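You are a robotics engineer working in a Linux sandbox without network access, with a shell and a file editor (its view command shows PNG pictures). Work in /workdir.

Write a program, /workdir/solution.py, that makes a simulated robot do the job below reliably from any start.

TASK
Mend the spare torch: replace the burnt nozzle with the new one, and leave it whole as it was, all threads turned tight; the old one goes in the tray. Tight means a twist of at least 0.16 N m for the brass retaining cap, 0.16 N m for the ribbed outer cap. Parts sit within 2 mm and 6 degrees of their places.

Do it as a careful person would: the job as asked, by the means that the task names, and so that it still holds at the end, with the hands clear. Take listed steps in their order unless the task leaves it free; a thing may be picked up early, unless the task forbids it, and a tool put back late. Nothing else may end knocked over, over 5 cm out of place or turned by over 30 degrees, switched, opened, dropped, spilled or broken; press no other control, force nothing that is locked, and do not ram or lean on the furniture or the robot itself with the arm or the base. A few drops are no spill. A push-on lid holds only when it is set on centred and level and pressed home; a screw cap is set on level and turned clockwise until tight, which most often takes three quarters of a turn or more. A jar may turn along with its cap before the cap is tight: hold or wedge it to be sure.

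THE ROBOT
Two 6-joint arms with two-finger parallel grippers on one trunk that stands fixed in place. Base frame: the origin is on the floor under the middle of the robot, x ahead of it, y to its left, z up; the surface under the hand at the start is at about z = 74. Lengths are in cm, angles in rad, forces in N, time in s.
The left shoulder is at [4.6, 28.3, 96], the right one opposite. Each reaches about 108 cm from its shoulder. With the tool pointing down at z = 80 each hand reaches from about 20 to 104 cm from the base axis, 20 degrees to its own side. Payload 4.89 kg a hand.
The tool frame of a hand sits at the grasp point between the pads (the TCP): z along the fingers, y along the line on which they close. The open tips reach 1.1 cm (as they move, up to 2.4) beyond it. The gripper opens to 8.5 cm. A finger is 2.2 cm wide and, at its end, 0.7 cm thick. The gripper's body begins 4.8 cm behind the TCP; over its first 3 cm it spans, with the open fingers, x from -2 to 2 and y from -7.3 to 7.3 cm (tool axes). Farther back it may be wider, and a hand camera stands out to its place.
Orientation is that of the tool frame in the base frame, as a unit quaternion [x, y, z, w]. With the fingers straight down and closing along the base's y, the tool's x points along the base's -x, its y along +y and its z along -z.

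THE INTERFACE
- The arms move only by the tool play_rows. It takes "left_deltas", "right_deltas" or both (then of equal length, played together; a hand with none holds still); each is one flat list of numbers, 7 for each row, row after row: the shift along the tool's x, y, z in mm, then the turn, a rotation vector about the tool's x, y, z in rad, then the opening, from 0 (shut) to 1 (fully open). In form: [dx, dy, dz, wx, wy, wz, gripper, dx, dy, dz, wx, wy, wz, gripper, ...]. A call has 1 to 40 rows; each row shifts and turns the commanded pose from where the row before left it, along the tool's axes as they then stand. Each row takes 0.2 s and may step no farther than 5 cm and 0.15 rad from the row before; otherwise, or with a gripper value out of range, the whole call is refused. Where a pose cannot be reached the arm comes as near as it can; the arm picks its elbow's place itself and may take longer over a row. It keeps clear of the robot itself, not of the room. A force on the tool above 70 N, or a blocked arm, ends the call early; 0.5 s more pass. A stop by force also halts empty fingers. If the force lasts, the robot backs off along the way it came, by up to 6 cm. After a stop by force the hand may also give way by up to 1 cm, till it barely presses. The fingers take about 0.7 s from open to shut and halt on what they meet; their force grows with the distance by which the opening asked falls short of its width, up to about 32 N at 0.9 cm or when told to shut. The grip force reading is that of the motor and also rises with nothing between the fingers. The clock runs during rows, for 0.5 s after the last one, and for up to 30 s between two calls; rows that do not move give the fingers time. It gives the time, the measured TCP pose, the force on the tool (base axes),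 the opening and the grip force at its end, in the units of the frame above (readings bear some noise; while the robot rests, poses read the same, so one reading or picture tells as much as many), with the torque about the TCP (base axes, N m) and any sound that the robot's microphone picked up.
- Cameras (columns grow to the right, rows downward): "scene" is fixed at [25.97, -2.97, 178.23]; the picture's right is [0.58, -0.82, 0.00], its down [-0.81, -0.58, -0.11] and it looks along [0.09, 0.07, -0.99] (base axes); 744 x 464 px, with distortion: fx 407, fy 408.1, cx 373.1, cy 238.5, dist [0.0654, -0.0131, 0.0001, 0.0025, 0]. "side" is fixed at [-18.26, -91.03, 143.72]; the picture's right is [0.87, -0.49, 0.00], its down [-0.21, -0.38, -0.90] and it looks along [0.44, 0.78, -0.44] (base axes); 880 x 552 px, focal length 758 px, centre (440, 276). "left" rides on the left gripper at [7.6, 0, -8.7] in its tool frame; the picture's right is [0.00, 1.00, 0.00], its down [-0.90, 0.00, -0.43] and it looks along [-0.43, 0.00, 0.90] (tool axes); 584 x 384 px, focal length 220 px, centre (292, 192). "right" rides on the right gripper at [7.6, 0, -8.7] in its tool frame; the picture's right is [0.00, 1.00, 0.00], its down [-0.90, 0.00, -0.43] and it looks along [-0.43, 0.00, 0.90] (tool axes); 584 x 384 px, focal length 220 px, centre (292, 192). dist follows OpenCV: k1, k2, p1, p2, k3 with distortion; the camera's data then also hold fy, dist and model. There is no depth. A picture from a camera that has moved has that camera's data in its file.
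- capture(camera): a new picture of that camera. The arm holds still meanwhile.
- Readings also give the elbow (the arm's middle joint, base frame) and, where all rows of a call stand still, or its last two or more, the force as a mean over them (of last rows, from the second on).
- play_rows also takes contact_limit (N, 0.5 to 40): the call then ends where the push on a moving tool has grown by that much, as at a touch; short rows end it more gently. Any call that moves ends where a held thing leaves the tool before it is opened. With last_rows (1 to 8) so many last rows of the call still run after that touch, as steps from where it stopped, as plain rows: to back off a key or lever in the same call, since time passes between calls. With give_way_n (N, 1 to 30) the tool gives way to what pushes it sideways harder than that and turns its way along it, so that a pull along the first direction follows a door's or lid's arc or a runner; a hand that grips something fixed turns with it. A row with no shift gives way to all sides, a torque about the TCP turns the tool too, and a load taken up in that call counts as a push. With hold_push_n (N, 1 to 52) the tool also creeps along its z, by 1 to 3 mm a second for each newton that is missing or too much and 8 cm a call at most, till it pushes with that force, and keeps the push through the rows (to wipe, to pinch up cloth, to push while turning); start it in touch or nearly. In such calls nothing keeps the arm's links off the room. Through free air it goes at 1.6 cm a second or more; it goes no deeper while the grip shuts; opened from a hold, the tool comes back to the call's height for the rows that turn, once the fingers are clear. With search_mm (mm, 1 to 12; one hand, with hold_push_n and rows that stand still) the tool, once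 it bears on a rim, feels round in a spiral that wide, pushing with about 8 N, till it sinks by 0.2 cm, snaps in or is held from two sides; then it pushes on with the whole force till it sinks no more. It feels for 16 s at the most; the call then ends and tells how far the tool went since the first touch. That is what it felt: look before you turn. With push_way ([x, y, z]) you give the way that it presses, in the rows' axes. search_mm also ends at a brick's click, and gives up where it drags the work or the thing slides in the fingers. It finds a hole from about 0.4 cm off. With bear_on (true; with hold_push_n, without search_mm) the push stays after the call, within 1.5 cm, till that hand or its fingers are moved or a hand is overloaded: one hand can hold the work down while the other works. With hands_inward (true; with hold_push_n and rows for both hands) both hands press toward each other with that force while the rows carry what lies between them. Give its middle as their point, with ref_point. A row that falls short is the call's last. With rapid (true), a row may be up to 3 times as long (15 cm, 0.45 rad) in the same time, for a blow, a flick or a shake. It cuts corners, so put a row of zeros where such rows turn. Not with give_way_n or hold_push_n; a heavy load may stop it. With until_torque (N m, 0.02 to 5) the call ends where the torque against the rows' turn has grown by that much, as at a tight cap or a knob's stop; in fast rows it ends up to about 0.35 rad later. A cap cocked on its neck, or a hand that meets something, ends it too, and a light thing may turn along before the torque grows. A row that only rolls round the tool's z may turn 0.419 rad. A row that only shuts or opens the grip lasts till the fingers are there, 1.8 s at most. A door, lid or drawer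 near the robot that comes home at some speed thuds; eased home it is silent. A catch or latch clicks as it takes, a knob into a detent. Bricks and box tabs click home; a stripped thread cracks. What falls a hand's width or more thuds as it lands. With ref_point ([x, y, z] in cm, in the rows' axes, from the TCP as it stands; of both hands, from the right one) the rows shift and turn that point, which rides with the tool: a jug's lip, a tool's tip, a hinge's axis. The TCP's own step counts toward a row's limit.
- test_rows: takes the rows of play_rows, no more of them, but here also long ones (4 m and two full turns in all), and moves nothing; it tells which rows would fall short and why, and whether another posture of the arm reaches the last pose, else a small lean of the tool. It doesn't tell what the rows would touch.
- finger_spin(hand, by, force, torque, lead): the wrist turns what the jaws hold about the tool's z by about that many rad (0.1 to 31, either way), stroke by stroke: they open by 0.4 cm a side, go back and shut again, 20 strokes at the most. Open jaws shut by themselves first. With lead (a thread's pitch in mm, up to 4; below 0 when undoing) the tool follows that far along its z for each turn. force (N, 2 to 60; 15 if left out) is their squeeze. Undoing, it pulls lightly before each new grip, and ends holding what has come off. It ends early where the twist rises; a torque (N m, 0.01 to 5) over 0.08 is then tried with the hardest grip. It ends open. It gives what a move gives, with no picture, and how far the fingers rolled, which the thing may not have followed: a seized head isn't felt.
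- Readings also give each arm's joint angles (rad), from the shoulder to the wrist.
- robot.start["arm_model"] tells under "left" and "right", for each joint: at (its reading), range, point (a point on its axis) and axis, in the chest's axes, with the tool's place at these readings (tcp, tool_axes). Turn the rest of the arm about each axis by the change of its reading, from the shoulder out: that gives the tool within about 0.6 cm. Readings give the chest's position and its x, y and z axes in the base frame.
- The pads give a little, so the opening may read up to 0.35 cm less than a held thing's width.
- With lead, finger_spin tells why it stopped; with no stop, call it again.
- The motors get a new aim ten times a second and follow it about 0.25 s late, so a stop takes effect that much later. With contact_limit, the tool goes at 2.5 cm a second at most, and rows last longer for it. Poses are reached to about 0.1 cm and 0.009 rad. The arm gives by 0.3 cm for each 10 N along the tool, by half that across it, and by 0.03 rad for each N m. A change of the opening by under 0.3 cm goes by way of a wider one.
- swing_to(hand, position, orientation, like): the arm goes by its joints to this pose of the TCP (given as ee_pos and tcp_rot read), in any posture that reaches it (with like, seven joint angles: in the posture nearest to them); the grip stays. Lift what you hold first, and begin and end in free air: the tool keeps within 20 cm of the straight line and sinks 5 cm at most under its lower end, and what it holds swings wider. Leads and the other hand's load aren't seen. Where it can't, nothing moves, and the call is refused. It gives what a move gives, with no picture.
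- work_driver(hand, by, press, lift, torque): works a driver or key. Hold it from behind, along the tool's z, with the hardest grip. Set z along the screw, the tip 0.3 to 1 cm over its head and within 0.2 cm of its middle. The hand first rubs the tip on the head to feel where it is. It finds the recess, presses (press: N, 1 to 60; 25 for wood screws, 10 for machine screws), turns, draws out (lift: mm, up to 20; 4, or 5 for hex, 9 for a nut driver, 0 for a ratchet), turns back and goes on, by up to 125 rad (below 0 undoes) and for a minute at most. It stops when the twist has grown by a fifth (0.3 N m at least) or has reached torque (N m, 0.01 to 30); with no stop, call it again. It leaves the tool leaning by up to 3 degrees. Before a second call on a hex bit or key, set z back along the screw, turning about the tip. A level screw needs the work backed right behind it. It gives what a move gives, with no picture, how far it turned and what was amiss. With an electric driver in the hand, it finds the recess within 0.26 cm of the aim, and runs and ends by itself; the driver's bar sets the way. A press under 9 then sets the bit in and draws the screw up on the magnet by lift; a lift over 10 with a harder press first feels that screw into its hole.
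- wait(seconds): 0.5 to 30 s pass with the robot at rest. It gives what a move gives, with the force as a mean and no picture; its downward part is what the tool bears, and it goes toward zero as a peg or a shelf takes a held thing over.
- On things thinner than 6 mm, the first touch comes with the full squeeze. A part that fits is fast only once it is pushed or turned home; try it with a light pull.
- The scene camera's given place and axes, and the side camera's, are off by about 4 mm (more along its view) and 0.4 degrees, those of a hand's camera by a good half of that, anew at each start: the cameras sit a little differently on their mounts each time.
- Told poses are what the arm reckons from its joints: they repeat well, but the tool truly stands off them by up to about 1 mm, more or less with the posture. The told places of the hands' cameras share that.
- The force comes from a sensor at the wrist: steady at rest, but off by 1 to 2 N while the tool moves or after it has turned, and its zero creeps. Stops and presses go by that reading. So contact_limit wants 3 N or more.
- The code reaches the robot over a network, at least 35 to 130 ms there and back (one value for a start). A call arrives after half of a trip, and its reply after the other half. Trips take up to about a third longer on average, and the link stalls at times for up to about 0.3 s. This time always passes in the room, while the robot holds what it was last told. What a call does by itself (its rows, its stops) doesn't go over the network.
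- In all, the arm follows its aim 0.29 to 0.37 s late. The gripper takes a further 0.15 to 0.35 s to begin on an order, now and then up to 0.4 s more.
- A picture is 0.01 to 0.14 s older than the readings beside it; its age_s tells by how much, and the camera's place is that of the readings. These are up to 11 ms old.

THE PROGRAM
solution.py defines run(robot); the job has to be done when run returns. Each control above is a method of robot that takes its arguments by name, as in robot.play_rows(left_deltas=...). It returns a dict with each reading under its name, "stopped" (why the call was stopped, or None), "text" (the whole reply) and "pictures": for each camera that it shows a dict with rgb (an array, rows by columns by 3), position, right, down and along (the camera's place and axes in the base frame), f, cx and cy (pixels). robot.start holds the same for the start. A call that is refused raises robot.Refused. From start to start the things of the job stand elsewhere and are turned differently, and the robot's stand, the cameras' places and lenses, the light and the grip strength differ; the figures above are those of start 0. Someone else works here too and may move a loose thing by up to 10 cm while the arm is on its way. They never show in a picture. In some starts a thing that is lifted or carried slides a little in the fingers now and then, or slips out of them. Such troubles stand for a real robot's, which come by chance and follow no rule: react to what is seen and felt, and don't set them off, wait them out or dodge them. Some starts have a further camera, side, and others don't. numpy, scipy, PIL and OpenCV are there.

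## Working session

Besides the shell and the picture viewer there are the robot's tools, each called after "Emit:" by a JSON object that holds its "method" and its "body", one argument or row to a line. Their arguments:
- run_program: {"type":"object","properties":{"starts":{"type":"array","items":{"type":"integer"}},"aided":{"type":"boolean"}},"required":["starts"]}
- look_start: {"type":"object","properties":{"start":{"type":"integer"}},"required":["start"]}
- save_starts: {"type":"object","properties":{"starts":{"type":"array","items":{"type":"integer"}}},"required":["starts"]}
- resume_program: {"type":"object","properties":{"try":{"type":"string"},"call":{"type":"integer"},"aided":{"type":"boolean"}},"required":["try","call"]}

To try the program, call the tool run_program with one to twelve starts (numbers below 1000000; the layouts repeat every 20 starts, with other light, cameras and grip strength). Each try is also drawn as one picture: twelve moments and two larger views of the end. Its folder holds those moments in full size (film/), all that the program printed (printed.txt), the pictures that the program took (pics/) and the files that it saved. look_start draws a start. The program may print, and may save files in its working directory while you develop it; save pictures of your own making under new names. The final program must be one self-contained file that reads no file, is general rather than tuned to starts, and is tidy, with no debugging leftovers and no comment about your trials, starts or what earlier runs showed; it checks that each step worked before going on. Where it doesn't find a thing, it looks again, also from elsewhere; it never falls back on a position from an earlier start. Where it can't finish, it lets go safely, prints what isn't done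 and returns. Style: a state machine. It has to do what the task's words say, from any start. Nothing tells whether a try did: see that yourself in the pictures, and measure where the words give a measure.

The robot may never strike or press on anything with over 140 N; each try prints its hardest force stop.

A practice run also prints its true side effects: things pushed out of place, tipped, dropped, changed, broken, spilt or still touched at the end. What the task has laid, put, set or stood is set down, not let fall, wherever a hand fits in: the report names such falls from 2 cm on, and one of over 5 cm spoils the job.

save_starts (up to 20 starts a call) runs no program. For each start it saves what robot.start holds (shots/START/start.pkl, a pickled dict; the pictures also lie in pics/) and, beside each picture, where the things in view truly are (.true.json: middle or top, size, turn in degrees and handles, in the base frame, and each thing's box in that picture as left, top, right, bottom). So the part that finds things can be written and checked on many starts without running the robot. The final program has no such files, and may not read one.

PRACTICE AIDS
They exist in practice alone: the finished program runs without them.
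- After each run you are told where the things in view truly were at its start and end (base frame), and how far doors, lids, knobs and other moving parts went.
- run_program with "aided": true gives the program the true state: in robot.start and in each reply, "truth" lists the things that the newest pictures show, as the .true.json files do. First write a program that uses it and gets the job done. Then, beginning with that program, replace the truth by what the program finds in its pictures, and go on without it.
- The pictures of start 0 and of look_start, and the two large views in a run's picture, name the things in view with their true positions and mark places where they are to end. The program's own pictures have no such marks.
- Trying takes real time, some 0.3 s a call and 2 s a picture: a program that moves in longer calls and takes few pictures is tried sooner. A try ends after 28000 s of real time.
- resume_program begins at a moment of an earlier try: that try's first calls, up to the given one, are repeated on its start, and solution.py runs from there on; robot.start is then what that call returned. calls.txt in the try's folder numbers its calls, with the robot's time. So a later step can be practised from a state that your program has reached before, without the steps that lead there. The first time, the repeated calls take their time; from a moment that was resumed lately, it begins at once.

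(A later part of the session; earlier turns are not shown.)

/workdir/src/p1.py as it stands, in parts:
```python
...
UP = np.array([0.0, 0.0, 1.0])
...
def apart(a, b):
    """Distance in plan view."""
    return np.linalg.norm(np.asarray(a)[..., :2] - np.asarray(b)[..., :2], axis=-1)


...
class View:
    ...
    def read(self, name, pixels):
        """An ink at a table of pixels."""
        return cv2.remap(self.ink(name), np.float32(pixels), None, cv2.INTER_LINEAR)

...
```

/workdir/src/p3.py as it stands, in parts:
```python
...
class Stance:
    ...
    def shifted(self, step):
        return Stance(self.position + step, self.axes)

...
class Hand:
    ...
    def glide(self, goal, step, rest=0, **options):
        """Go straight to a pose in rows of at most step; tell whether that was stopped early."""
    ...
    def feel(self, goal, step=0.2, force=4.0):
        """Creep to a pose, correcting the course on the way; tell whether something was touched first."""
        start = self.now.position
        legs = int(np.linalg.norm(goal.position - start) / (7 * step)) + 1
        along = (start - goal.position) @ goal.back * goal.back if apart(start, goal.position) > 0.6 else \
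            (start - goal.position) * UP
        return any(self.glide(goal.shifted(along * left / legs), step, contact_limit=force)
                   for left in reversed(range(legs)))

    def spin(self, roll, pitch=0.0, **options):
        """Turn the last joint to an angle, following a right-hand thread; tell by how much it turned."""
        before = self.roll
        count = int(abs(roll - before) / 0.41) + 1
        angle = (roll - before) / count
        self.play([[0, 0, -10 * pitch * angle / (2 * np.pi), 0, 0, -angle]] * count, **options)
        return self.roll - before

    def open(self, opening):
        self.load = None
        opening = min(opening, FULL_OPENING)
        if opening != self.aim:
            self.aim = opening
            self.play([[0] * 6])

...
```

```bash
    (SHIELD, Goal.BENCH, State.TAKE_OFF),
    (BRASS, Goal.BENCH, State.TAKE_OFF),
    (BURNT, Goal.TRAY, State.TAKE_OFF),
    (NOZZLE, Goal.TORCH, State.FIND),
    (BRASS, Goal.TORCH, State.FIND),
    (SHIELD, Goal.TORCH, State.FIND),
    (OUTER, Goal.TORCH, State.FIND),
    (BURNT, Goal.TRAY, State.FIND),
)
LOOK_ALIKE = {NOZZLE: SHIELD, SHIELD: NOZZLE, BURNT: NOZZLE}


class Job:
    """The state machine: each state is the method of that name, and returns the next state."""

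    def __init__(self, robot):
        self.robot, self.hand, self.bench = robot, Hand(robot), Bench()
        self.mount, self.wood = np.zeros(6), None
        self.step, self.part, self.goal = -1, None, None
        self.visits = Counter()  # of each state, in this step
        self.wound = {OUTER: THREAD_ANGLE, BRASS: THREAD_ANGLE}  # how far each cap is screwed on
        self.lost_at, self.misses, self.maybe_on_torch = None, 0, False

    def run(self):
        state = State.SURVEY
        while state is not State.DONE:
            self.visits[state] += 1
            if self.visits[state] > (16 if state is State.FIND else 8):
                raise GiveUp(f"no headway in {state.name}")
            try:
                state = getattr(self, state.name.lower())()
            except Dropped:
                print(f"The {self.part.name} is not in the fingers as it should be.")
                state = State.RECOVER
            except Blocked as reason:
                print(f"A move failed: {reason}")
                if self.part is None:
                    raise GiveUp("the arm cannot get to the torch") from None
                state = State.RECOVER
        self.stand_clear()

    # ---- looking

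    @property
    def travel(self):
        return self.bench.table + TRAVEL

    def room(self, stance, *openings):
        return min(self.bench.room(self.hand.balls(stance, openings), self.part), self.hand.leeway(stance), AMPLE)

    def see(self, past_torch=True):
        picture = self.robot.capture(camera="left")["pictures"]["left"]
        view = View(picture, self.hand.opening, self.mount, self.wood)
        if past_torch:
            view.hide(self.bench.column())
        if self.hand.load:
            now = self.hand.now
            view.hide(np.vstack(surface(self.hand.load, Pose(now.position + now.axes @ self.hand.offset, now.back))))
        return view

    def look_from(self, place, height, past_torch=True):
        """A picture with the camera over a place, or as near to that as there is room."""
        hand, z = self.hand, self.bench.table + height
        wanted = at(place, z)
        for _ in range(3):
            wanted = at(place, z) - CAMERA_OFFSET * hand.stance(wanted).axes[:, 0]
        for shift in sorted(product(range(-24, 25, 2), range(-24, 25, 2), [0]), key=np.linalg.norm):
            stance = hand.stance(wanted + shift)
            if (self.room(stance, hand.opening) if past_torch else hand.leeway(stance)) > 0.5:
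                break
        else:
            raise Blocked("there is no room to look")
        hand.rise(z)
        hand.move(stance)
        return self.see(past_torch)

    def overview(self, spread):
        """Pictures from high up, all round the torch."""
        corners = ((-13, -spread), (2, -spread), (2, spread), (-13, spread))
        views = [self.look_from(self.bench.axis + corner, OVERVIEW) for corner in corners]
        for slab in (BASE, TRAY, BOARD):
            self.bench.locate(views, slab)
        return views

    def sight(self, slab):
        """Measure a slab's place from straight above, following it if it has been moved."""
        for attempt in range(5):
            before = self.bench.slabs[slab]
            if not self.bench.locate([self.look_from(before, TRAVEL + (3 if attempt > 2 else 0), slab is not BASE)], slab):
                self.overview(16 + 4 * attempt)
            elif apart(before, self.bench.slabs[slab]) < 1.0:
                return
        raise GiveUp(f"the {slab.name} is not to be seen")

    def inspect(self, guess):
        """The pose of the part if three close pictures show it near a guess, else None."""
        bench, part = self.bench, self.part
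        outward = -self.hand.stance(guess).axes[:, 0]
        aside = np.cross(UP, outward)
        views = [self.look_from(guess - back * outward + side * aside, TRAVEL - 2) for back, side in ((9, 0), (1, 7), (1, -7))]
        for slab in (TRAY, BOARD):
            bench.locate(views, slab)
        for middle in islice(bench.sightings(views, part, guess), 3):
            if apart(middle, guess) < 5:
                pose = fit_part(views, part, middle, bench.table)
                rival = fit_part(views, LOOK_ALIKE[part], middle, bench.table).match if part in LOOK_ALIKE else 0
                if pose.match > max(0.55, rival):
                    return pose
        return None

    def look_again(self, pose):
        """The part's pose from the last look before the grip, or None if it is no longer there."""
        seen = refine([self.see()], self.part, pose, 2, (0.35, 0.3, 0.25, 0.25))
        return seen if seen.match > 0.6 * pose.match and apart(seen.middle, pose.middle) < 0.45 else None

    # ---- touching

    def go_over(self, stance, opening=None):
        self.hand.rise(self.travel - 2)
        if opening is not None:
            self.hand.open(opening)
        self.hand.move(stance.at_height(self.travel))

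    def feel_tip(self, expected, margin):
        """The height of the torch's tip, felt with shut fingers."""
        hand = self.hand
        stance = hand.stance(at(self.bench.axis, expected + finger_reach(0)), hand.roll)
        hand.rise(stance.position[2] + margin + 1.5)
        hand.move(stance.shifted((margin + 1.5) * UP))
        hand.open(0)
        if not hand.feel(stance.shifted(margin * UP), 0.4):
            hand.feel(stance.shifted(-margin * UP), 0.1, 3.0)
        tip = hand.now.position[2] - finger_reach(0)
        hand.rise(self.travel - 2)
        return tip

    def set_down(self, stance):
        """Lower the held part until it stands, let go and rise."""
        hand = self.hand
        hand.move(stance.shifted(3.5 * UP), 3.0)
        if not hand.feel(stance.shifted(0.7 * UP), 0.45):
            hand.feel(stance.shifted(-0.65 * UP))
        hand.release()
        hand.rise(stance.position[2] + HOVER)

    def straddle(self, lift, roll, opening):
        """Bring the open fingers down around the part on the torch; tell whether they got there."""
        hand, part = self.hand, self.part
        stance = hand.gripping(part, self.bench.seated(part, lift), roll)
        self.go_over(hand.stance(stance.position), opening)
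        hand.spin(roll)
        hand.move(stance.shifted((part.height + 1) * UP))
        return not hand.feel(stance, 0.45, 6.0)

    def regrip(self, roll):
        """Take a new grip on the cap, with the wrist turned to roll."""
        hand, part = self.hand, self.part
        hand.open(part.width + PLAY)
        hand.spin(roll)
        middle = self.bench.seated(part, THREAD_DEPTH * np.clip(1 - self.wound[part] / THREAD_ANGLE, 0, 1))
        stance = hand.gripping(part, middle, roll)
        if apart(stance.position, hand.now.position) > 0.06 or abs(stance.position[2] - hand.now.position[2]) > 0.15:
            hand.feel(stance, 0.4, 8.0)
        idle = hand.twist
        hand.grasp(part, middle)
        return idle

    def stand_clear(self):
        self.hand.rise(self.bench.table + OVERVIEW)
        self.hand.open(FULL_OPENING)

    def turnovers(self, pose, spot):
        """Ways to grip the part and leave it on a spot, more upright or handier: (merit, span, grip, release, end)."""
        part = self.part
        pinch = min(part.collar - 0.15, part.height / 2) - part.height / 2
        upright = pose.tilt < 0.17
        tilts = {0.0: 0.0} if upright else {0.0: 0.0, 0.35: 0.1, 0.52: 0.5, part.lies: 1.2}  # at the end, with their cost
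        for way in np.arange(8) * np.pi / 4 if upright else [pose.heading]:
            level = heading(way + np.pi / 2)
            holds = [(lean, side * level, part.width) for lean in np.arange(8) * 0.15 for side in (1, -1)
                     if lean < pose.tilt + 0.5]
            if abs(pose.tilt - np.pi / 2) < 0.4:
                holds += [(0.0, side * heading(way), part.height) for side in (1, -1)]
            for (lean, closing, span), tilt in product(holds, tilts):
                back = leaning(lean, way)
                axes = np.column_stack([np.cross(back, closing), closing, -back])
                end_lean = abs(pose.tilt - tilt - lean)
                if end_lean > (1.15 if span == part.width else 0.3):
                    continue
                depth = min(1.3, *((rest_height(part, t) + pinch * np.cos(t) - 0.17 - 1.1 * np.sin(a)) / np.cos(a)
                                   for t, a in ((pose.tilt, lean), (tilt, end_lean))))
                grip = Stance(pose.middle + pinch * pose.axis + (finger_reach(span) - depth) * back, axes)
                room = min(self.room(grip, span, span + PLAY), self.room(grip.shifted(HOVER * back), span + PLAY))
                if room < -0.2 or depth < 0.25:
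                    continue
                for swing in np.arange(12) * np.pi / 6:
                    motion = turn(swing * UP) @ turn((tilt - pose.tilt) * level)
                    end = Pose(at(spot, self.bench.table + rest_height(part, tilt)), motion @ pose.axis)
                    release = Stance(end.middle + motion @ (grip.position - pose.middle), motion @ axes)
                    end_room = self.room(release, span, span + PLAY)
                    merit = room + end_room + 2 * min(depth, 0.6) - tilts[tilt] - 0.3 * (lean ** 2 + end_lean ** 2)
                    if tilt == part.lies:
                        merit += -1 - 0.3 * end.axis[0]  # it is easiest to stand up with its tip toward the robot
                    if end_room > 0.3:
                        yield merit - 0.02 * abs(self.hand.roll_of(release)), span, grip, release, end

    # ---- states

    def survey(self):
        """Get the right hand out of the way; find the torch, the tray and the free bench."""
        start = self.robot.start
        shift = Rotation.from_quat(start["right_tcp_rot"]).inv().apply(RIGHT_HAND_REST - start["right_ee_pos"])
        self.robot.play_rows(right_deltas=[*map(float, 10 * shift / 16), 0, 0, 0, 1] * 16)
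        for shift in ((0, 0), (0, -18), (0, 18), (12, 0), (12, -25), (12, 25)):
            view = self.look_from(np.add(FIRST_LOOK, shift), OVERVIEW + 2, past_torch=False)
            if self.bench.locate([view], BASE):
                self.wood = view.wood
                break
        else:
            raise GiveUp("the torch is not to be seen")
        views = self.overview(16)
        if TRAY not in self.bench.slabs:
            views += self.overview(32)
        if TRAY not in self.bench.slabs:
            raise GiveUp("the tray is not to be seen")
        self.bench.map_out(views)
        for middle in islice(self.bench.sightings(views, NOZZLE, self.bench.axis), 1):
            self.bench.parts[NOZZLE] = Pose(middle, UP)
        return State.MEASURE_TORCH

    def measure_torch(self):
        """Find the torch's axis and height, and with them how the camera sits on its mount."""
        hand, bench = self.hand, self.bench
        self.sight(BASE)
        before, sightings = bench.slabs[BASE], []
        tip = at(bench.axis, bench.table + TORCH_HEIGHT)

        def sight_bore(stances, slack):
            for stance in stances:
                if abs(hand.roll_of(stance) - hand.roll) > 0.5:
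                    hand.spin(hand.roll_of(stance))
                hand.move(stance, 2.5)
                view = self.see(past_torch=False)
                pixel = find_bore(view, tip, 1.5)
                if pixel is not None:
                    sightings.append((view, pixel))
            return fit_mount(sightings, tip, slack)

        backs = [leaning(0.3, way) for way in (np.pi / 2, 0, -np.pi / 2)]
        tip, self.mount, _ = sight_bore([hand.stance(at(tip + 15 * back, tip[2] + 3.5), 0, back) for back in backs]
                                        + [hand.stance(tip + 10 * UP)], 0.7)
        if len(sightings) < 3:
            return State.MEASURE_TORCH
        bench.eccentricity = tip[:2] - before[:2]
        tip[2] = self.feel_tip(tip[2], 1.0)
        bench.table = tip[2] - TORCH_HEIGHT
        hand.open(FULL_OPENING)
        tip, self.mount, _ = fit_mount(sightings, tip, 0.03)
        tip, self.mount, error = sight_bore([hand.stance(tip - UP, roll) for roll in (0, 1.4, -1.4, -ROLL_LIMIT)]
                                            + [hand.stance(tip + 9 * UP, -ROLL_LIMIT)], 0.03)
        hand.spin(0)
        self.sight(BASE)
        bench.eccentricity = tip[:2] - bench.slabs[BASE][:2]
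        if len(sightings) < 7 or error > 0.6 or np.linalg.norm(bench.eccentricity) > 0.3:
            bench.eccentricity, self.mount = np.zeros(2), np.zeros(6)
            return State.MEASURE_TORCH
        return State.NEXT_STEP

    def next_step(self):
        self.step += 1
        if self.step == len(STEPS):
            return State.DONE
        self.part, self.goal, state = STEPS[self.step]
        self.lost_at, self.misses, self.maybe_on_torch = self.bench.axis, 0, False
        self.visits.clear()
        return state

    def take_off(self):
        """Unscrew the part if it is a cap, and lift it off the torch."""
        hand, part = self.hand, self.part
        self.sight(BASE)
        if not self.straddle(0, -ROLL_LIMIT if part.threaded else 0, part.width + PLAY):
            return State.PROBE_TORCH
        if not part.threaded:
            hand.grasp(part, self.bench.seated(part))
            if hand.feel(hand.now.shifted(1.3 * UP), 0.2, 6.0):
                hand.release()
                return State.TAKE_OFF
        else:
            self.wound[part] = max(self.wound[part], -0.5)
            while self.wound[part] > -1.2:
                self.regrip(-ROLL_LIMIT)
                self.wound[part] -= hand.spin(min(hand.roll + self.wound[part] + 1.5, ROLL_LIMIT), PITCH)
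            free = hand.now
            if hand.feel(free.shifted(0.65 * UP), 0.1, 5.0):
                hand.move(free)
                hand.release()
                self.wound[part] = np.pi
                return State.TAKE_OFF
        clear = hand.carrying(self.bench.seated(part, part.under - part.seat + 0.3), hand.roll)
        hand.move(clear, 1.0)
        hand.rise(self.travel)
        hand.spin(0)
        return State.PUT_IN_TRAY if self.goal is Goal.TRAY else State.PUT_ASIDE

    def put_aside(self):
        """Stand the held part on a free place of the bench."""
        hand, bench, part = self.hand, self.bench, self.part
        hand.rise(self.travel)
        for spot in islice(bench.spots(part), 10):
            pose = Pose(at(spot, bench.table + part.height / 2), UP)
            stance = hand.carrying(pose.middle)
            if self.room(stance, part.width + PLAY) < 1 or not hand.can_reach(stance.at_height(self.travel), stance):
                continue
            self.go_over(stance)
            view = self.see()
            if not bench.is_bare(view, spot):
                bench.clutter.append(spot)
                for slab in (TRAY, BOARD):
                    bench.locate([view], slab)
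                return State.PUT_ASIDE
            self.set_down(stance)
            bench.parts[part] = pose
            return State.NEXT_STEP if self.goal is Goal.BENCH and self.look_again(pose) else State.FIND
        raise GiveUp("there is no free place on the bench")

    def put_in_tray(self):
        """Set the held part down on the tray's floor."""
        hand, bench = self.hand, self.bench
        self.sight(TRAY)
        floor = at(bench.slabs[TRAY], bench.table + TRAY_FLOOR + self.part.height / 2)
        stances = [hand.carrying(floor + shift, roll) for shift in ((0, 0, 0), (2, 0, 0), (0, 2, 0), (0, -2, 0))
                   for roll in (0, -0.8, 0.8, -1.6, 1.6)]
        for stance in sorted(stances, key=lambda stance: -self.room(stance, self.part.width + PLAY)):
            if hand.can_reach(stance.at_height(self.travel), stance):
                self.go_over(stance)
                self.set_down(stance)
                bench.parts[self.part] = Pose(at(stance.position, floor[2]), UP)
                return State.FIND
        raise GiveUp("the tray is out of reach")

    def find(self):
        """Look for the part where it was last, then over ever more of the bench."""
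        bench, part = self.bench, self.part
        self.hand.rise(self.travel - 2)
        self.hand.open(FULL_OPENING)
        last = bench.parts.pop(part, None)
        if last:
            self.lost_at, guesses = last.middle, [last.middle]
        else:
            views = self.overview(16 + 10 * self.misses)
            guesses = list(islice(bench.sightings(views, part, self.lost_at), 2 + self.misses))
        pose = next(filter(None, map(self.inspect, guesses)), None)
        if pose is None:
            if not last and self.maybe_on_torch:
                return State.PROBE_TORCH
            self.misses += not last
            if self.misses > 2:
                raise GiveUp(f"the {part.name} is not to be seen")
            return State.FIND
        bench.parts[part], self.misses, self.maybe_on_torch = pose, 0, False
        if self.goal is Goal.TRAY and bench.in_tray(pose):
            return State.NEXT_STEP
        if pose.tilt > 0.17:
            return State.STAND_UP
        return State.NEXT_STEP if self.goal is Goal.BENCH else State.PICK_UP

    def stand_up(self):
        """Grip a part that lies, leans or stands awkwardly with a slanted hand, and stand it on a free place."""
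        hand, pose = self.hand, self.bench.parts[self.part]
        ways = [way for spot in islice(self.bench.spots(self.part), 3) for way in self.turnovers(pose, spot)]
        unreachable = []
        for _, span, grip, release, end in sorted(ways, key=lambda way: -way[0]):
            if any(np.allclose(grip.axes, axes) for axes in unreachable):
                continue
            over = grip.at_height(self.travel)
            if not hand.can_reach(over, grip):
                unreachable.append(grip.axes)
            elif hand.can_reach(over, release.at_height(self.travel), release):
                break
        else:
            raise GiveUp(f"there is no way to grip the {self.part.name}")
        hover = grip.shifted(HOVER * grip.back)
        self.go_over(hover, span + PLAY)
        hand.move(hover, 3.0)
        seen = self.look_again(pose)
        if seen is None:
            return State.FIND
        if hand.feel(grip, 0.4, 5.0) and np.linalg.norm(grip.position - hand.now.position) > 0.4:
            hand.move(hover)
            return State.FIND
        hand.grasp(self.part, pose.middle, span)
        hand.rise(self.travel)
        self.go_over(release)
        self.set_down(release)
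        self.bench.parts[self.part] = end
        hand.rise(self.travel)
        hand.move(hand.stance(hand.now.position))
        return State.FIND

    def pick_up(self):
        """Grip the upright part from above."""
        hand, part = self.hand, self.part
        pose = self.bench.parts[part]
        rooms = {roll: self.room(hand.gripping(part, pose.middle, roll), part.width, part.width + PLAY)
                 for roll in np.arange(-13, 14) * 0.2}
        for roll in sorted(rooms, key=lambda roll: 0.05 * abs(roll) - rooms[roll]):
            grip = hand.gripping(part, pose.middle, roll)
            if rooms[roll] > -0.1 and hand.can_reach(grip.at_height(self.travel), grip):
                break
        else:
            return State.STAND_UP
        self.go_over(grip, part.width + PLAY)
        hand.move(grip.shifted(HOVER * UP), 3.0)
        pose = self.look_again(pose)
        if pose is None:
            return State.FIND
        grip = hand.gripping(part, pose.middle, roll)
        if hand.feel(grip, 0.4, 5.0) and hand.now.position[2] > grip.position[2] + 0.4:
            return State.FIND
        hand.grasp(part, pose.middle)
        del self.bench.parts[part]
        hand.rise(self.travel)
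        return State.PUT_IN_TRAY if self.goal is Goal.TRAY else State.PUT_ON

    def put_on(self):
        """Lower the held part over the torch until it rests."""
        hand, bench, part = self.hand, self.bench, self.part
        self.sight(BASE)
        rest = hand.carrying(bench.seated(part, THREAD_DEPTH if part.threaded else 0))
        entry = part.under - part.seat
        self.go_over(rest)
        hand.move(rest.shifted((entry + 1.5) * UP))
        if not hand.feel(rest.shifted(0.9 * UP), 0.3):
            hand.feel(rest.shifted(-0.45 * UP), 0.1, 3.5)
        short = hand.now.position[2] - rest.position[2]
        if short > min(0.6 * entry, 2.0):
            return State.PUT_ASIDE
        hand.release()
        self.wound[part] = 0
        return State.TIGHTEN if part.threaded else State.SETTLE

    def settle(self):
        """Check by the height of its tip that the part sits; if not, centre it from two sides."""
        hand, bench, part = self.hand, self.bench, self.part
        expected = bench.seated(part)[2] + part.height / 2
        excess = self.feel_tip(expected, 0.5) - expected
        if abs(excess) < 0.15:
            return State.NEXT_STEP
        if excess < 0:
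            raise Dropped
        if self.visits[State.SETTLE] % 3 == 0:
            return State.TAKE_OFF
        self.sight(BASE)
        self.straddle(0.1, np.pi / 2, part.width + 2 * PLAY)
        for _ in range(2):
            hand.grasp(part, bench.seated(part))
            hand.spin(hand.roll - 0.4)
            hand.release()
            hand.spin(hand.roll - 1.2)
        return State.SETTLE

    def tighten(self):
        """Screw the cap on in strokes, the last stretch in small steps that watch the twist."""
        hand, part = self.hand, self.part
        twist = 0.0
        while twist < TWIST_ENOUGH and self.wound[part] < 1.5 * THREAD_ANGLE:
            loose = THREAD_ANGLE - 0.8 - self.wound[part]
            quick = loose > 0.3 and twist < 0.1
            idle = self.regrip(ROLL_LIMIT if quick or hand.roll < 1 - ROLL_LIMIT else hand.roll)
            if quick:
                self.wound[part] -= hand.spin(max(hand.roll - loose, -ROLL_LIMIT), PITCH, until_torque=0.15)
            else:
                for _ in range(6):
                    self.wound[part] -= hand.spin(hand.roll - (0.15 if hand.twist - idle < 0.15 else 0.07), PITCH)
                    if hand.twist - idle > TWIST_AIM:
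                        break
            loaded = hand.twist
            hand.release()
            twist = loaded - hand.twist
        print(f"The {part.name} took {self.wound[part] / (2 * np.pi):.2f} turns and a twist of {twist:.2f} N m.")
        if twist < TWIST_ENOUGH or self.wound[part] < THREAD_ANGLE - np.pi:
            return State.TAKE_OFF
        hand.rise(self.travel)
        return State.NEXT_STEP

    def recover(self):
        """After a slip, a missed grip or a failed move: keep what is still held, else look for the part."""
        hand, bench = self.hand, self.bench
        position = hand.now.position
        on_torch = apart(position, bench.axis) < 1.5 and position[2] < bench.table + self.part.under + 3
        if hand.load and not on_torch and hand.still_holds():
            return State.PUT_ASIDE
        hand.open(self.part.width + PLAY)
        self.lost_at, self.maybe_on_torch = position, apart(position, bench.axis) < 20
        hand.rise(self.travel)
        return State.FIND

    def probe_torch(self):
        """Feel with half-shut fingers whether the part is on the torch; that also centres it."""
        hand, part = self.hand, self.part
        self.maybe_on_torch = False
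        self.sight(BASE)
        self.straddle(THREAD_DEPTH if part.threaded else 0.1, np.pi / 2, FULL_OPENING)
        for roll in (np.pi / 2, 0):
            hand.spin(roll)
            hand.open(part.width - 0.65)
            there = hand.opening > part.width - 0.38
            hand.open(part.width + 2 * PLAY)
            if not there:
                return State.FIND
        if self.goal is not Goal.TORCH:
            return State.TAKE_OFF
        return State.TIGHTEN if part.threaded else State.SETTLE

    def give_up(self, reason):
        """Put down what is held, get clear and say what is left to do."""
        print(f"Stopped: {reason}.")
        for part, goal, _ in STEPS[max(self.step, 0):]:
            print("Not done:", goal.value.format(part.name))
        for action in ([self.put_aside] if self.hand.load else []) + [self.stand_clear]:
            try:
                action()
            except (GiveUp, Dropped, Blocked, self.robot.Refused) as trouble:
                print(f"Could not {action.__name__.replace('_', ' ')}: {trouble!r}")


def run(robot):
    job = Job(robot)
    try:
        job.run()
        print("The torch has its new nozzle and is closed tight; the burnt nozzle is in the tray.")
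    except (GiveUp, Blocked, robot.Refused) as reason:
        job.give_up(reason)
E
python - <<'E'
s=open('/workdir/src/p1.py').read()
s=s.replace('''def unit(v):''','''class Blocked(Exception):
    """The arm did not get where it was sent."""


def unit(v):''',1)
open('/workdir/src/p1.py','w').write(s)
E
cat > dev/wrap.py <<'E'


# ======================= dev wrapper (never in the final file)
import pickle, time, traceback, functools
np.set_printoptions(precision=2, suppress=True, linewidth=220)
_run = run
_DB, _TR, _J = [], {}, []
_PN = [p.name for p in (BURNT, NOZZLE, BRASS, SHIELD, OUTER)]
STOP_AT = globals().get('STOP_AT')
class _Stop(Exception): pass
class _Robot:
    def __init__(s, r):
        s.r, s.start, s.Refused, s.o, s.n = r, r.start, r.Refused, r.start, 0; s.ut(r.start)
    def ut(s, o):
        s.n += 1
        for t in o.get('truth', []):
            old = _TR.get(t['name']); held = _J and _J[0].part and _J[0].part.name == t['name']
            if old and 'centre' in t and (t['name'] in _PN or t['name'] in ('tray', 'nozzle peg board', 'spare torch head', 'swirl ring', 'torch electrode', 'torch leaflet')):
                d = np.linalg.norm(np.subtract(t['centre'], old['centre']))
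                if d > 0.25 and not (held and _J[0].hand.load): print('      !! moved', t['name'], old['centre'], '->', t['centre'], 'tilt', t['tilt'])
            _TR[t['name']] = t
    def play_rows(s, **k):
        o = s.r.play_rows(**k); s.ut(o); s.o = o
        live = {t['name']: t for t in o.get('truth', [])}; x = ''
        R = Rotation.from_quat(o['left_tcp_rot']).as_matrix()
        if _J and _J[0].part and _J[0].part.name in live:
            t = live[_J[0].part.name]; x = f"part {np.array(t['centre'])} t{t['tilt']}"
            if _J[0].hand.load: x += f" inhand {(np.array(t['centre']) - o['left_ee_pos']) @ R - _J[0].hand.offset}"
        opt = {a[:3]: b for a, b in k.items() if 'deltas' not in a}
        snd = [(a, b) for a, b in o.items() if not a.startswith(('left_', 'right_', 'chest')) and a not in ('t', 'text', 'truth', 'pictures', 'stopped')]
        print(f"        .{s.n-1} t{o['t']} n{len(k.get('left_deltas', []))//7} {opt or ''} p{np.array(o['left_ee_pos'])} b{-R[:2,2]} q7 {o['left_joint angles'][6]:.2f} op {o['left_opening']} F{np.array(o['left_ft_force'])} Mz {o['left_moment'][2]} {x} {'STOP ' + o['stopped'][11:75] if o['stopped'] else ''} {snd or ''}", flush=True)
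        return o
    def test_rows(s, **k):
        o = s.r.test_rows(**k); s.ut(o)
        if 'fall short' in o['text']: print('      test', o['text'][:130])
        return o
    def capture(s, **k):
        o = s.r.capture(**k); s.ut(o); j = _J[0]
        _DB.append(dict(tag=f"{j.state_name} {j.part.name if j.part else ''}", pic=o['pictures']['left'], p=j.hand.now.position, R=j.hand.now.axes, open=j.hand.opening, mount=j.mount, wood=j.wood, truth=dict(_TR), slabs={a.name: b for a, b in j.bench.slabs.items()}, table=j.bench.table, load=j.hand.load and j.hand.load.name, offset=j.hand.offset))
        print(f'        .{s.n-1} pic {len(_DB)-1}')
        return o
def _state(name):
    f = getattr(Job, name)
    @functools.wraps(f)
    def g(self):
        if not _J: _J.append(self)
        self.state_name = name
        if name == 'next_step' and self.step == STOP_AT: raise _Stop
        if name != 'next_step': print(f"== {name} [{self.part.name if self.part else ''}] t={self.robot.o['t']} call {self.robot.n-1}", flush=True)
        return f(self)
    setattr(Job, name, g)
for _s in State:
    if _s is not State.DONE: _state(_s.name.lower())
def _true(n):
    t = _TR.get(n); return f"true {np.array(t['centre'])} t{t['tilt']}" if t else ''
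def _ps(p): return p and f"{p.middle} tilt {np.degrees(p.tilt):.0f} head {np.degrees(p.heading):.0f} match {p.match:.2f}"
def _spy(owner, name, text):
    f = owner[name] if isinstance(owner, dict) else getattr(owner, name)
    def g(*a, **k):
        r = f(*a, **k); print('   ', name, text(r, *a, **k), flush=True); return r
    owner.__setitem__(name, g) if isinstance(owner, dict) else setattr(owner, name, g)
_spy(globals(), 'fit_part', lambda r, v, p, *a: f"{p.name}: {_ps(r)} | {_true(p.name)}")
_spy(globals(), 'fit_mount', lambda r, s, *a: f"n={len(s)} tip {r[0]} mount {r[1][:3]} {r[1][3:]*100} err {r[2]:.2f}")
_spy(globals(), 'find_slab', lambda r, v, s, t: f"{s.name} n={len(v)} {r} {r is not None and round(float(slab_match(v, s, r, 0.9)), 2)}")
_spy(Job, 'feel_tip', lambda r, s, e, m: f"{r:.2f} excess {r-e:.2f}")
_spy(Job, 'look_again', lambda r, s, p: f"{_ps(r)} shift {r and r.middle - p.middle} | {_true(s.part.name)}")
_spy(Bench, 'is_bare', lambda r, s, v, p: f"{p} {r}")
def run(robot):
    try:
        _run(_Robot(robot))
    except _Stop:
        print('dev stop')
    except Exception:
        print('CRASH', traceback.format_exc())
    finally:
        pickle.dump(_DB, open('db.pkl', 'wb'))
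        print('END', {n: (t['centre'], t['tilt']) for n, t in _TR.items() if n in _PN})
        print(' ' * 3000)
E
cat > dev/build.sh <<'E'
#!/bin/bash
# build.sh final | dev [extra python line]
cd /workdir
cat src/p1.py src/p2.py src/p3.py src/p4.py > solution.py
if [ "$1" != final ]; then echo "$2" >> solution.py; cat dev/wrap.py >> solution.py; [ -n "$3" ] && cat $3 >> solution.py; fi
python -c "import ast;ast.parse(open('solution.py').read())" && wc -l solution.py
E
chmod +x dev/build.sh; dev/build.sh dev "STOP_AT=0"; python -m pyflakes solution.py 2>&1 | head
```

```text
1381 solution.py
python3.13: No module named pyflakes
```

```bash
cd /workdir && python - <<'E'
s=open('src/p3.py').read()
a=s.index('        start = self.now.position\n        legs'); b=s.index('    def spin(')
s=s[:a]+'''        way = self.now.position - goal.position
        if apart(self.now.position, goal.position) < 0.6:
            way *= UP
        legs = int(np.linalg.norm(way) / (7 * step)) + 1
        return any(self.glide(goal.shifted(way * left / legs), step, contact_limit=force) for left in reversed(range(legs)))

'''+s[b:]
open('src/p3.py','w').write(s)
E
dev/build.sh dev "STOP_AT=0"
```

```text
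1380 solution.py
```

Emit:
{"method": "run_program", "body": {
  "starts": [1,3,4,6,16],
  "aided": true
}}

```text
start 1: the program ran to its end; ended at 103 s after 85 calls; force stops 0; side effects: none; picture: runs/014_start1/film.png
truly, at the start (base frame, cm): new nozzle middle [42.2, 13.1, 75.0], turned -146.0 degrees; torch shield middle [43.0, 0.0, 86.9], turned -90.0 degrees; ribbed outer cap middle [43.0, 0.0, 83.9], turned -90.0 degrees; tip tray top [45.5, -26.3, 74.4], turned -109.0 degrees; torch leaflet middle [67.9, -6.6, 87.3], turned -92.0 degrees; tray middle [45.5, -26.3, 75.4], turned -109.0 degrees; black rest button middle [57.4, -48.8, 76.3], turned -90.0 degrees; nozzle peg board middle [43.0, 23.0, 75.0], turned -67.0 degrees; blue heel post middle [62.8, -48.8, 76.7], turned -90.0 degrees
truly, at the end (base frame, cm): new nozzle middle [44.8, 8.3, 75.6], turned -175.0 degrees; torch shield middle [43.0, 0.0, 86.9], turned -90.0 degrees; ribbed outer cap middle [43.0, 0.0, 83.9], turned -90.0 degrees; burnt nozzle middle [43.0, 0.0, 85.8], turned -90.0 degrees; tip tray top [45.5, -26.3, 74.4], turned -109.0 degrees; spare torch head middle [43.0, 0.0, 79.6], turned -90.0 degrees; torch leaflet middle [67.9, -6.6, 87.3], turned -92.0 degrees; tray middle [45.5, -26.3, 75.4], turned -109.0 degrees; nozzle peg board middle [43.0, 23.0, 75.0], turned -67.0 degrees

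start 3: the program ran to its end; ended at 133 s after 100 calls; force stops 0; side effects: none; picture: runs/014_start3/film.png
truly, at the start (base frame, cm): new nozzle middle [40.4, 21.7, 75.0], turned -62.0 degrees; torch shield middle [38.0, 5.0, 86.9], turned -90.0 degrees; ribbed outer cap middle [38.0, 5.0, 83.9], turned -90.0 degrees; tip tray top [36.5, -18.2, 74.4], turned -85.0 degrees; torch leaflet middle [64.0, -0.8, 87.3], turned -85.0 degrees; tray middle [36.5, -18.2, 75.4], turned -85.0 degrees; spare torch head middle [38.0, 5.0, 79.6], turned -90.0 degrees; nozzle peg board middle [41.9, 30.1, 75.0], turned -105.0 degrees
truly, at the end (base frame, cm): new nozzle middle [38.8, 18.3, 75.6], turned 4.0 degrees; torch shield middle [38.0, 5.0, 86.9], turned -90.0 degrees; ribbed outer cap middle [38.0, 5.0, 83.9], turned -90.0 degrees; tip tray top [36.5, -18.2, 74.4], turned -85.0 degrees; spare torch head middle [38.0, 5.0, 79.6], turned -90.0 degrees; torch leaflet middle [64.0, -0.8, 87.3], turned -85.0 degrees; nozzle peg board middle [41.9, 30.1, 75.0], turned -105.0 degrees; tray middle [36.5, -18.2, 75.4], turned -85.0 degrees

start 4: the program ran to its end; ended at 12 s after 8 calls; force stops 0; side effects: none; picture: runs/014_start4/film.png
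truly, at the start (base frame, cm): new nozzle middle [41.3, 11.0, 76.1], turned 148.0 degrees; torch shield middle [48.0, -10.0, 86.9], turned -90.0 degrees; ribbed outer cap middle [48.0, -10.0, 83.9], turned -90.0 degrees; tip tray top [42.1, -28.6, 74.4], turned -65.0 degrees; nozzle peg board middle [42.3, 11.3, 75.0], turned -86.0 degrees; torch leaflet middle [71.8, -11.4, 87.3], turned -74.0 degrees; tray middle [42.1, -28.6, 75.4], turned -65.0 degrees; black rest button middle [62.4, -58.8, 76.3], turned -90.0 degrees; spare torch head middle [48.0, -10.0, 79.6], turned -90.0 degrees; blue heel post middle [67.8, -58.8, 76.7], turned -90.0 degrees
truly, at the end (base frame, cm): new nozzle middle [41.3, 11.0, 76.1], turned 148.0 degrees; torch shield middle [48.0, -10.0, 86.9], turned -90.0 degrees; ribbed outer cap middle [48.0, -10.0, 83.9], turned -90.0 degrees; tip tray top [42.1, -28.6, 74.4], turned -65.0 degrees; tray middle [42.1, -28.6, 75.4], turned -65.0 degrees; spare torch head middle [48.0, -10.0, 79.6], turned -90.0 degrees; torch leaflet middle [71.8, -11.4, 87.3], turned -74.0 degrees; black rest button middle [62.4, -58.8, 76.3], turned -90.0 degrees; blue heel post middle [67.8, -58.8, 76.7], turned -90.0 degrees

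start 6: the program ran to its end; ended at 136 s after 100 calls; force stops 0; side effects: none; picture: runs/014_start6/film.png
truly, at the start (base frame, cm): new nozzle middle [27.9, 18.9, 75.0], turned -114.0 degrees; torch shield middle [38.0, -5.0, 86.9], turned -90.0 degrees; ribbed outer cap middle [38.0, -5.0, 83.9], turned -90.0 degrees; tip tray top [37.8, -31.1, 74.4], turned -94.0 degrees; black rest button middle [52.4, -53.8, 76.3], turned -90.0 degrees; blue heel post middle [57.8, -53.8, 76.7], turned -90.0 degrees; red guide post middle [68.6, -53.8, 78.3], turned -90.0 degrees; tray middle [37.8, -31.1, 75.4], turned -94.0 degrees; brass locating pin middle [52.4, -59.2, 77.0], turned -90.0 degrees; black rest button middle [57.8, -59.2, 76.3], turned -90.0 degrees; torch leaflet middle [63.6, -8.4, 87.3], turned -80.0 degrees; blue heel post middle [63.2, -59.2, 76.7], turned -90.0 degrees; spare torch head middle [38.0, -5.0, 79.6], turned -90.0 degrees; post rack middle [60.5, -59.2, 74.9], turned -90.0 degrees; nozzle peg board middle [37.2, 14.3, 75.0], turned -104.0 degrees; black rest button middle [52.4, -64.6, 76.3], turned -90.0 degrees
truly, at the end (base frame, cm): new nozzle middle [43.5, -19.2, 75.6], turned -180.0 degrees; torch shield middle [38.0, -5.0, 86.9], turned -90.0 degrees; ribbed outer cap middle [38.0, -5.0, 83.9], turned -90.0 degrees; tip tray top [37.8, -31.1, 74.4], turned -94.0 degrees; tray middle [37.8, -31.1, 75.4], turned -94.0 degrees; spare torch head middle [38.0, -5.0, 79.6], turned -90.0 degrees; torch leaflet middle [63.6, -8.4, 87.3], turned -80.0 degrees; black rest button middle [52.4, -53.8, 76.3], turned -90.0 degrees; blue heel post middle [57.8, -53.8, 76.7], turned -90.0 degrees; brass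 locating pin middle [52.4, -59.2, 77.0], turned -90.0 degrees; black rest button middle [57.8, -59.2, 76.3], turned -90.0 degrees; red guide post middle [68.6, -53.8, 78.3], turned -90.0 degrees; post rack middle [60.5, -59.2, 74.9], turned -90.0 degrees; blue heel post middle [63.2, -59.2, 76.7], turned -90.0 degrees; black rest button middle [52.4, -64.6, 76.3], turned -90.0 degrees; brass locating pin middle [57.8, -64.6, 77.0], turned -90.0 degrees

start 16: the program ran to its end; ended at 130 s after 100 calls; force stops 0; side effects: none; picture: runs/014_start16/film.png
truly, at the start (base frame, cm): new nozzle middle [29.2, 17.9, 75.0], turned -30.0 degrees; torch shield middle [43.0, -5.0, 86.9], turned -90.0 degrees; ribbed outer cap middle [43.0, -5.0, 83.9], turned -90.0 degrees; tip tray top [39.0, -19.9, 74.4], turned -86.0 degrees; nozzle peg board middle [41.1, 22.0, 75.0], turned -97.0 degrees; torch leaflet middle [69.3, -10.3, 87.3], turned -72.0 degrees; tray middle [39.0, -19.9, 75.4], turned -86.0 degrees; spare torch head middle [43.0, -5.0, 79.6], turned -90.0 degrees; black rest button middle [57.4, -53.8, 76.3], turned -90.0 degrees; blue heel post middle [62.8, -53.8, 76.7], turned -90.0 degrees
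truly, at the end (base frame, cm): new nozzle middle [43.2, 8.2, 75.6], turned -132.0 degrees; torch shield middle [43.0, -5.0, 86.9], turned -90.0 degrees; ribbed outer cap middle [43.0, -5.0, 83.9], turned -90.0 degrees; tip tray top [39.0, -19.9, 74.4], turned -86.0 degrees; spare torch head middle [43.0, -5.0, 79.6], turned -90.0 degrees; tray middle [39.0, -19.9, 75.4], turned -86.0 degrees; torch leaflet middle [69.3, -10.3, 87.3], turned -72.0 degrees; nozzle peg board middle [41.1, 22.0, 75.0], turned -97.0 degrees
```

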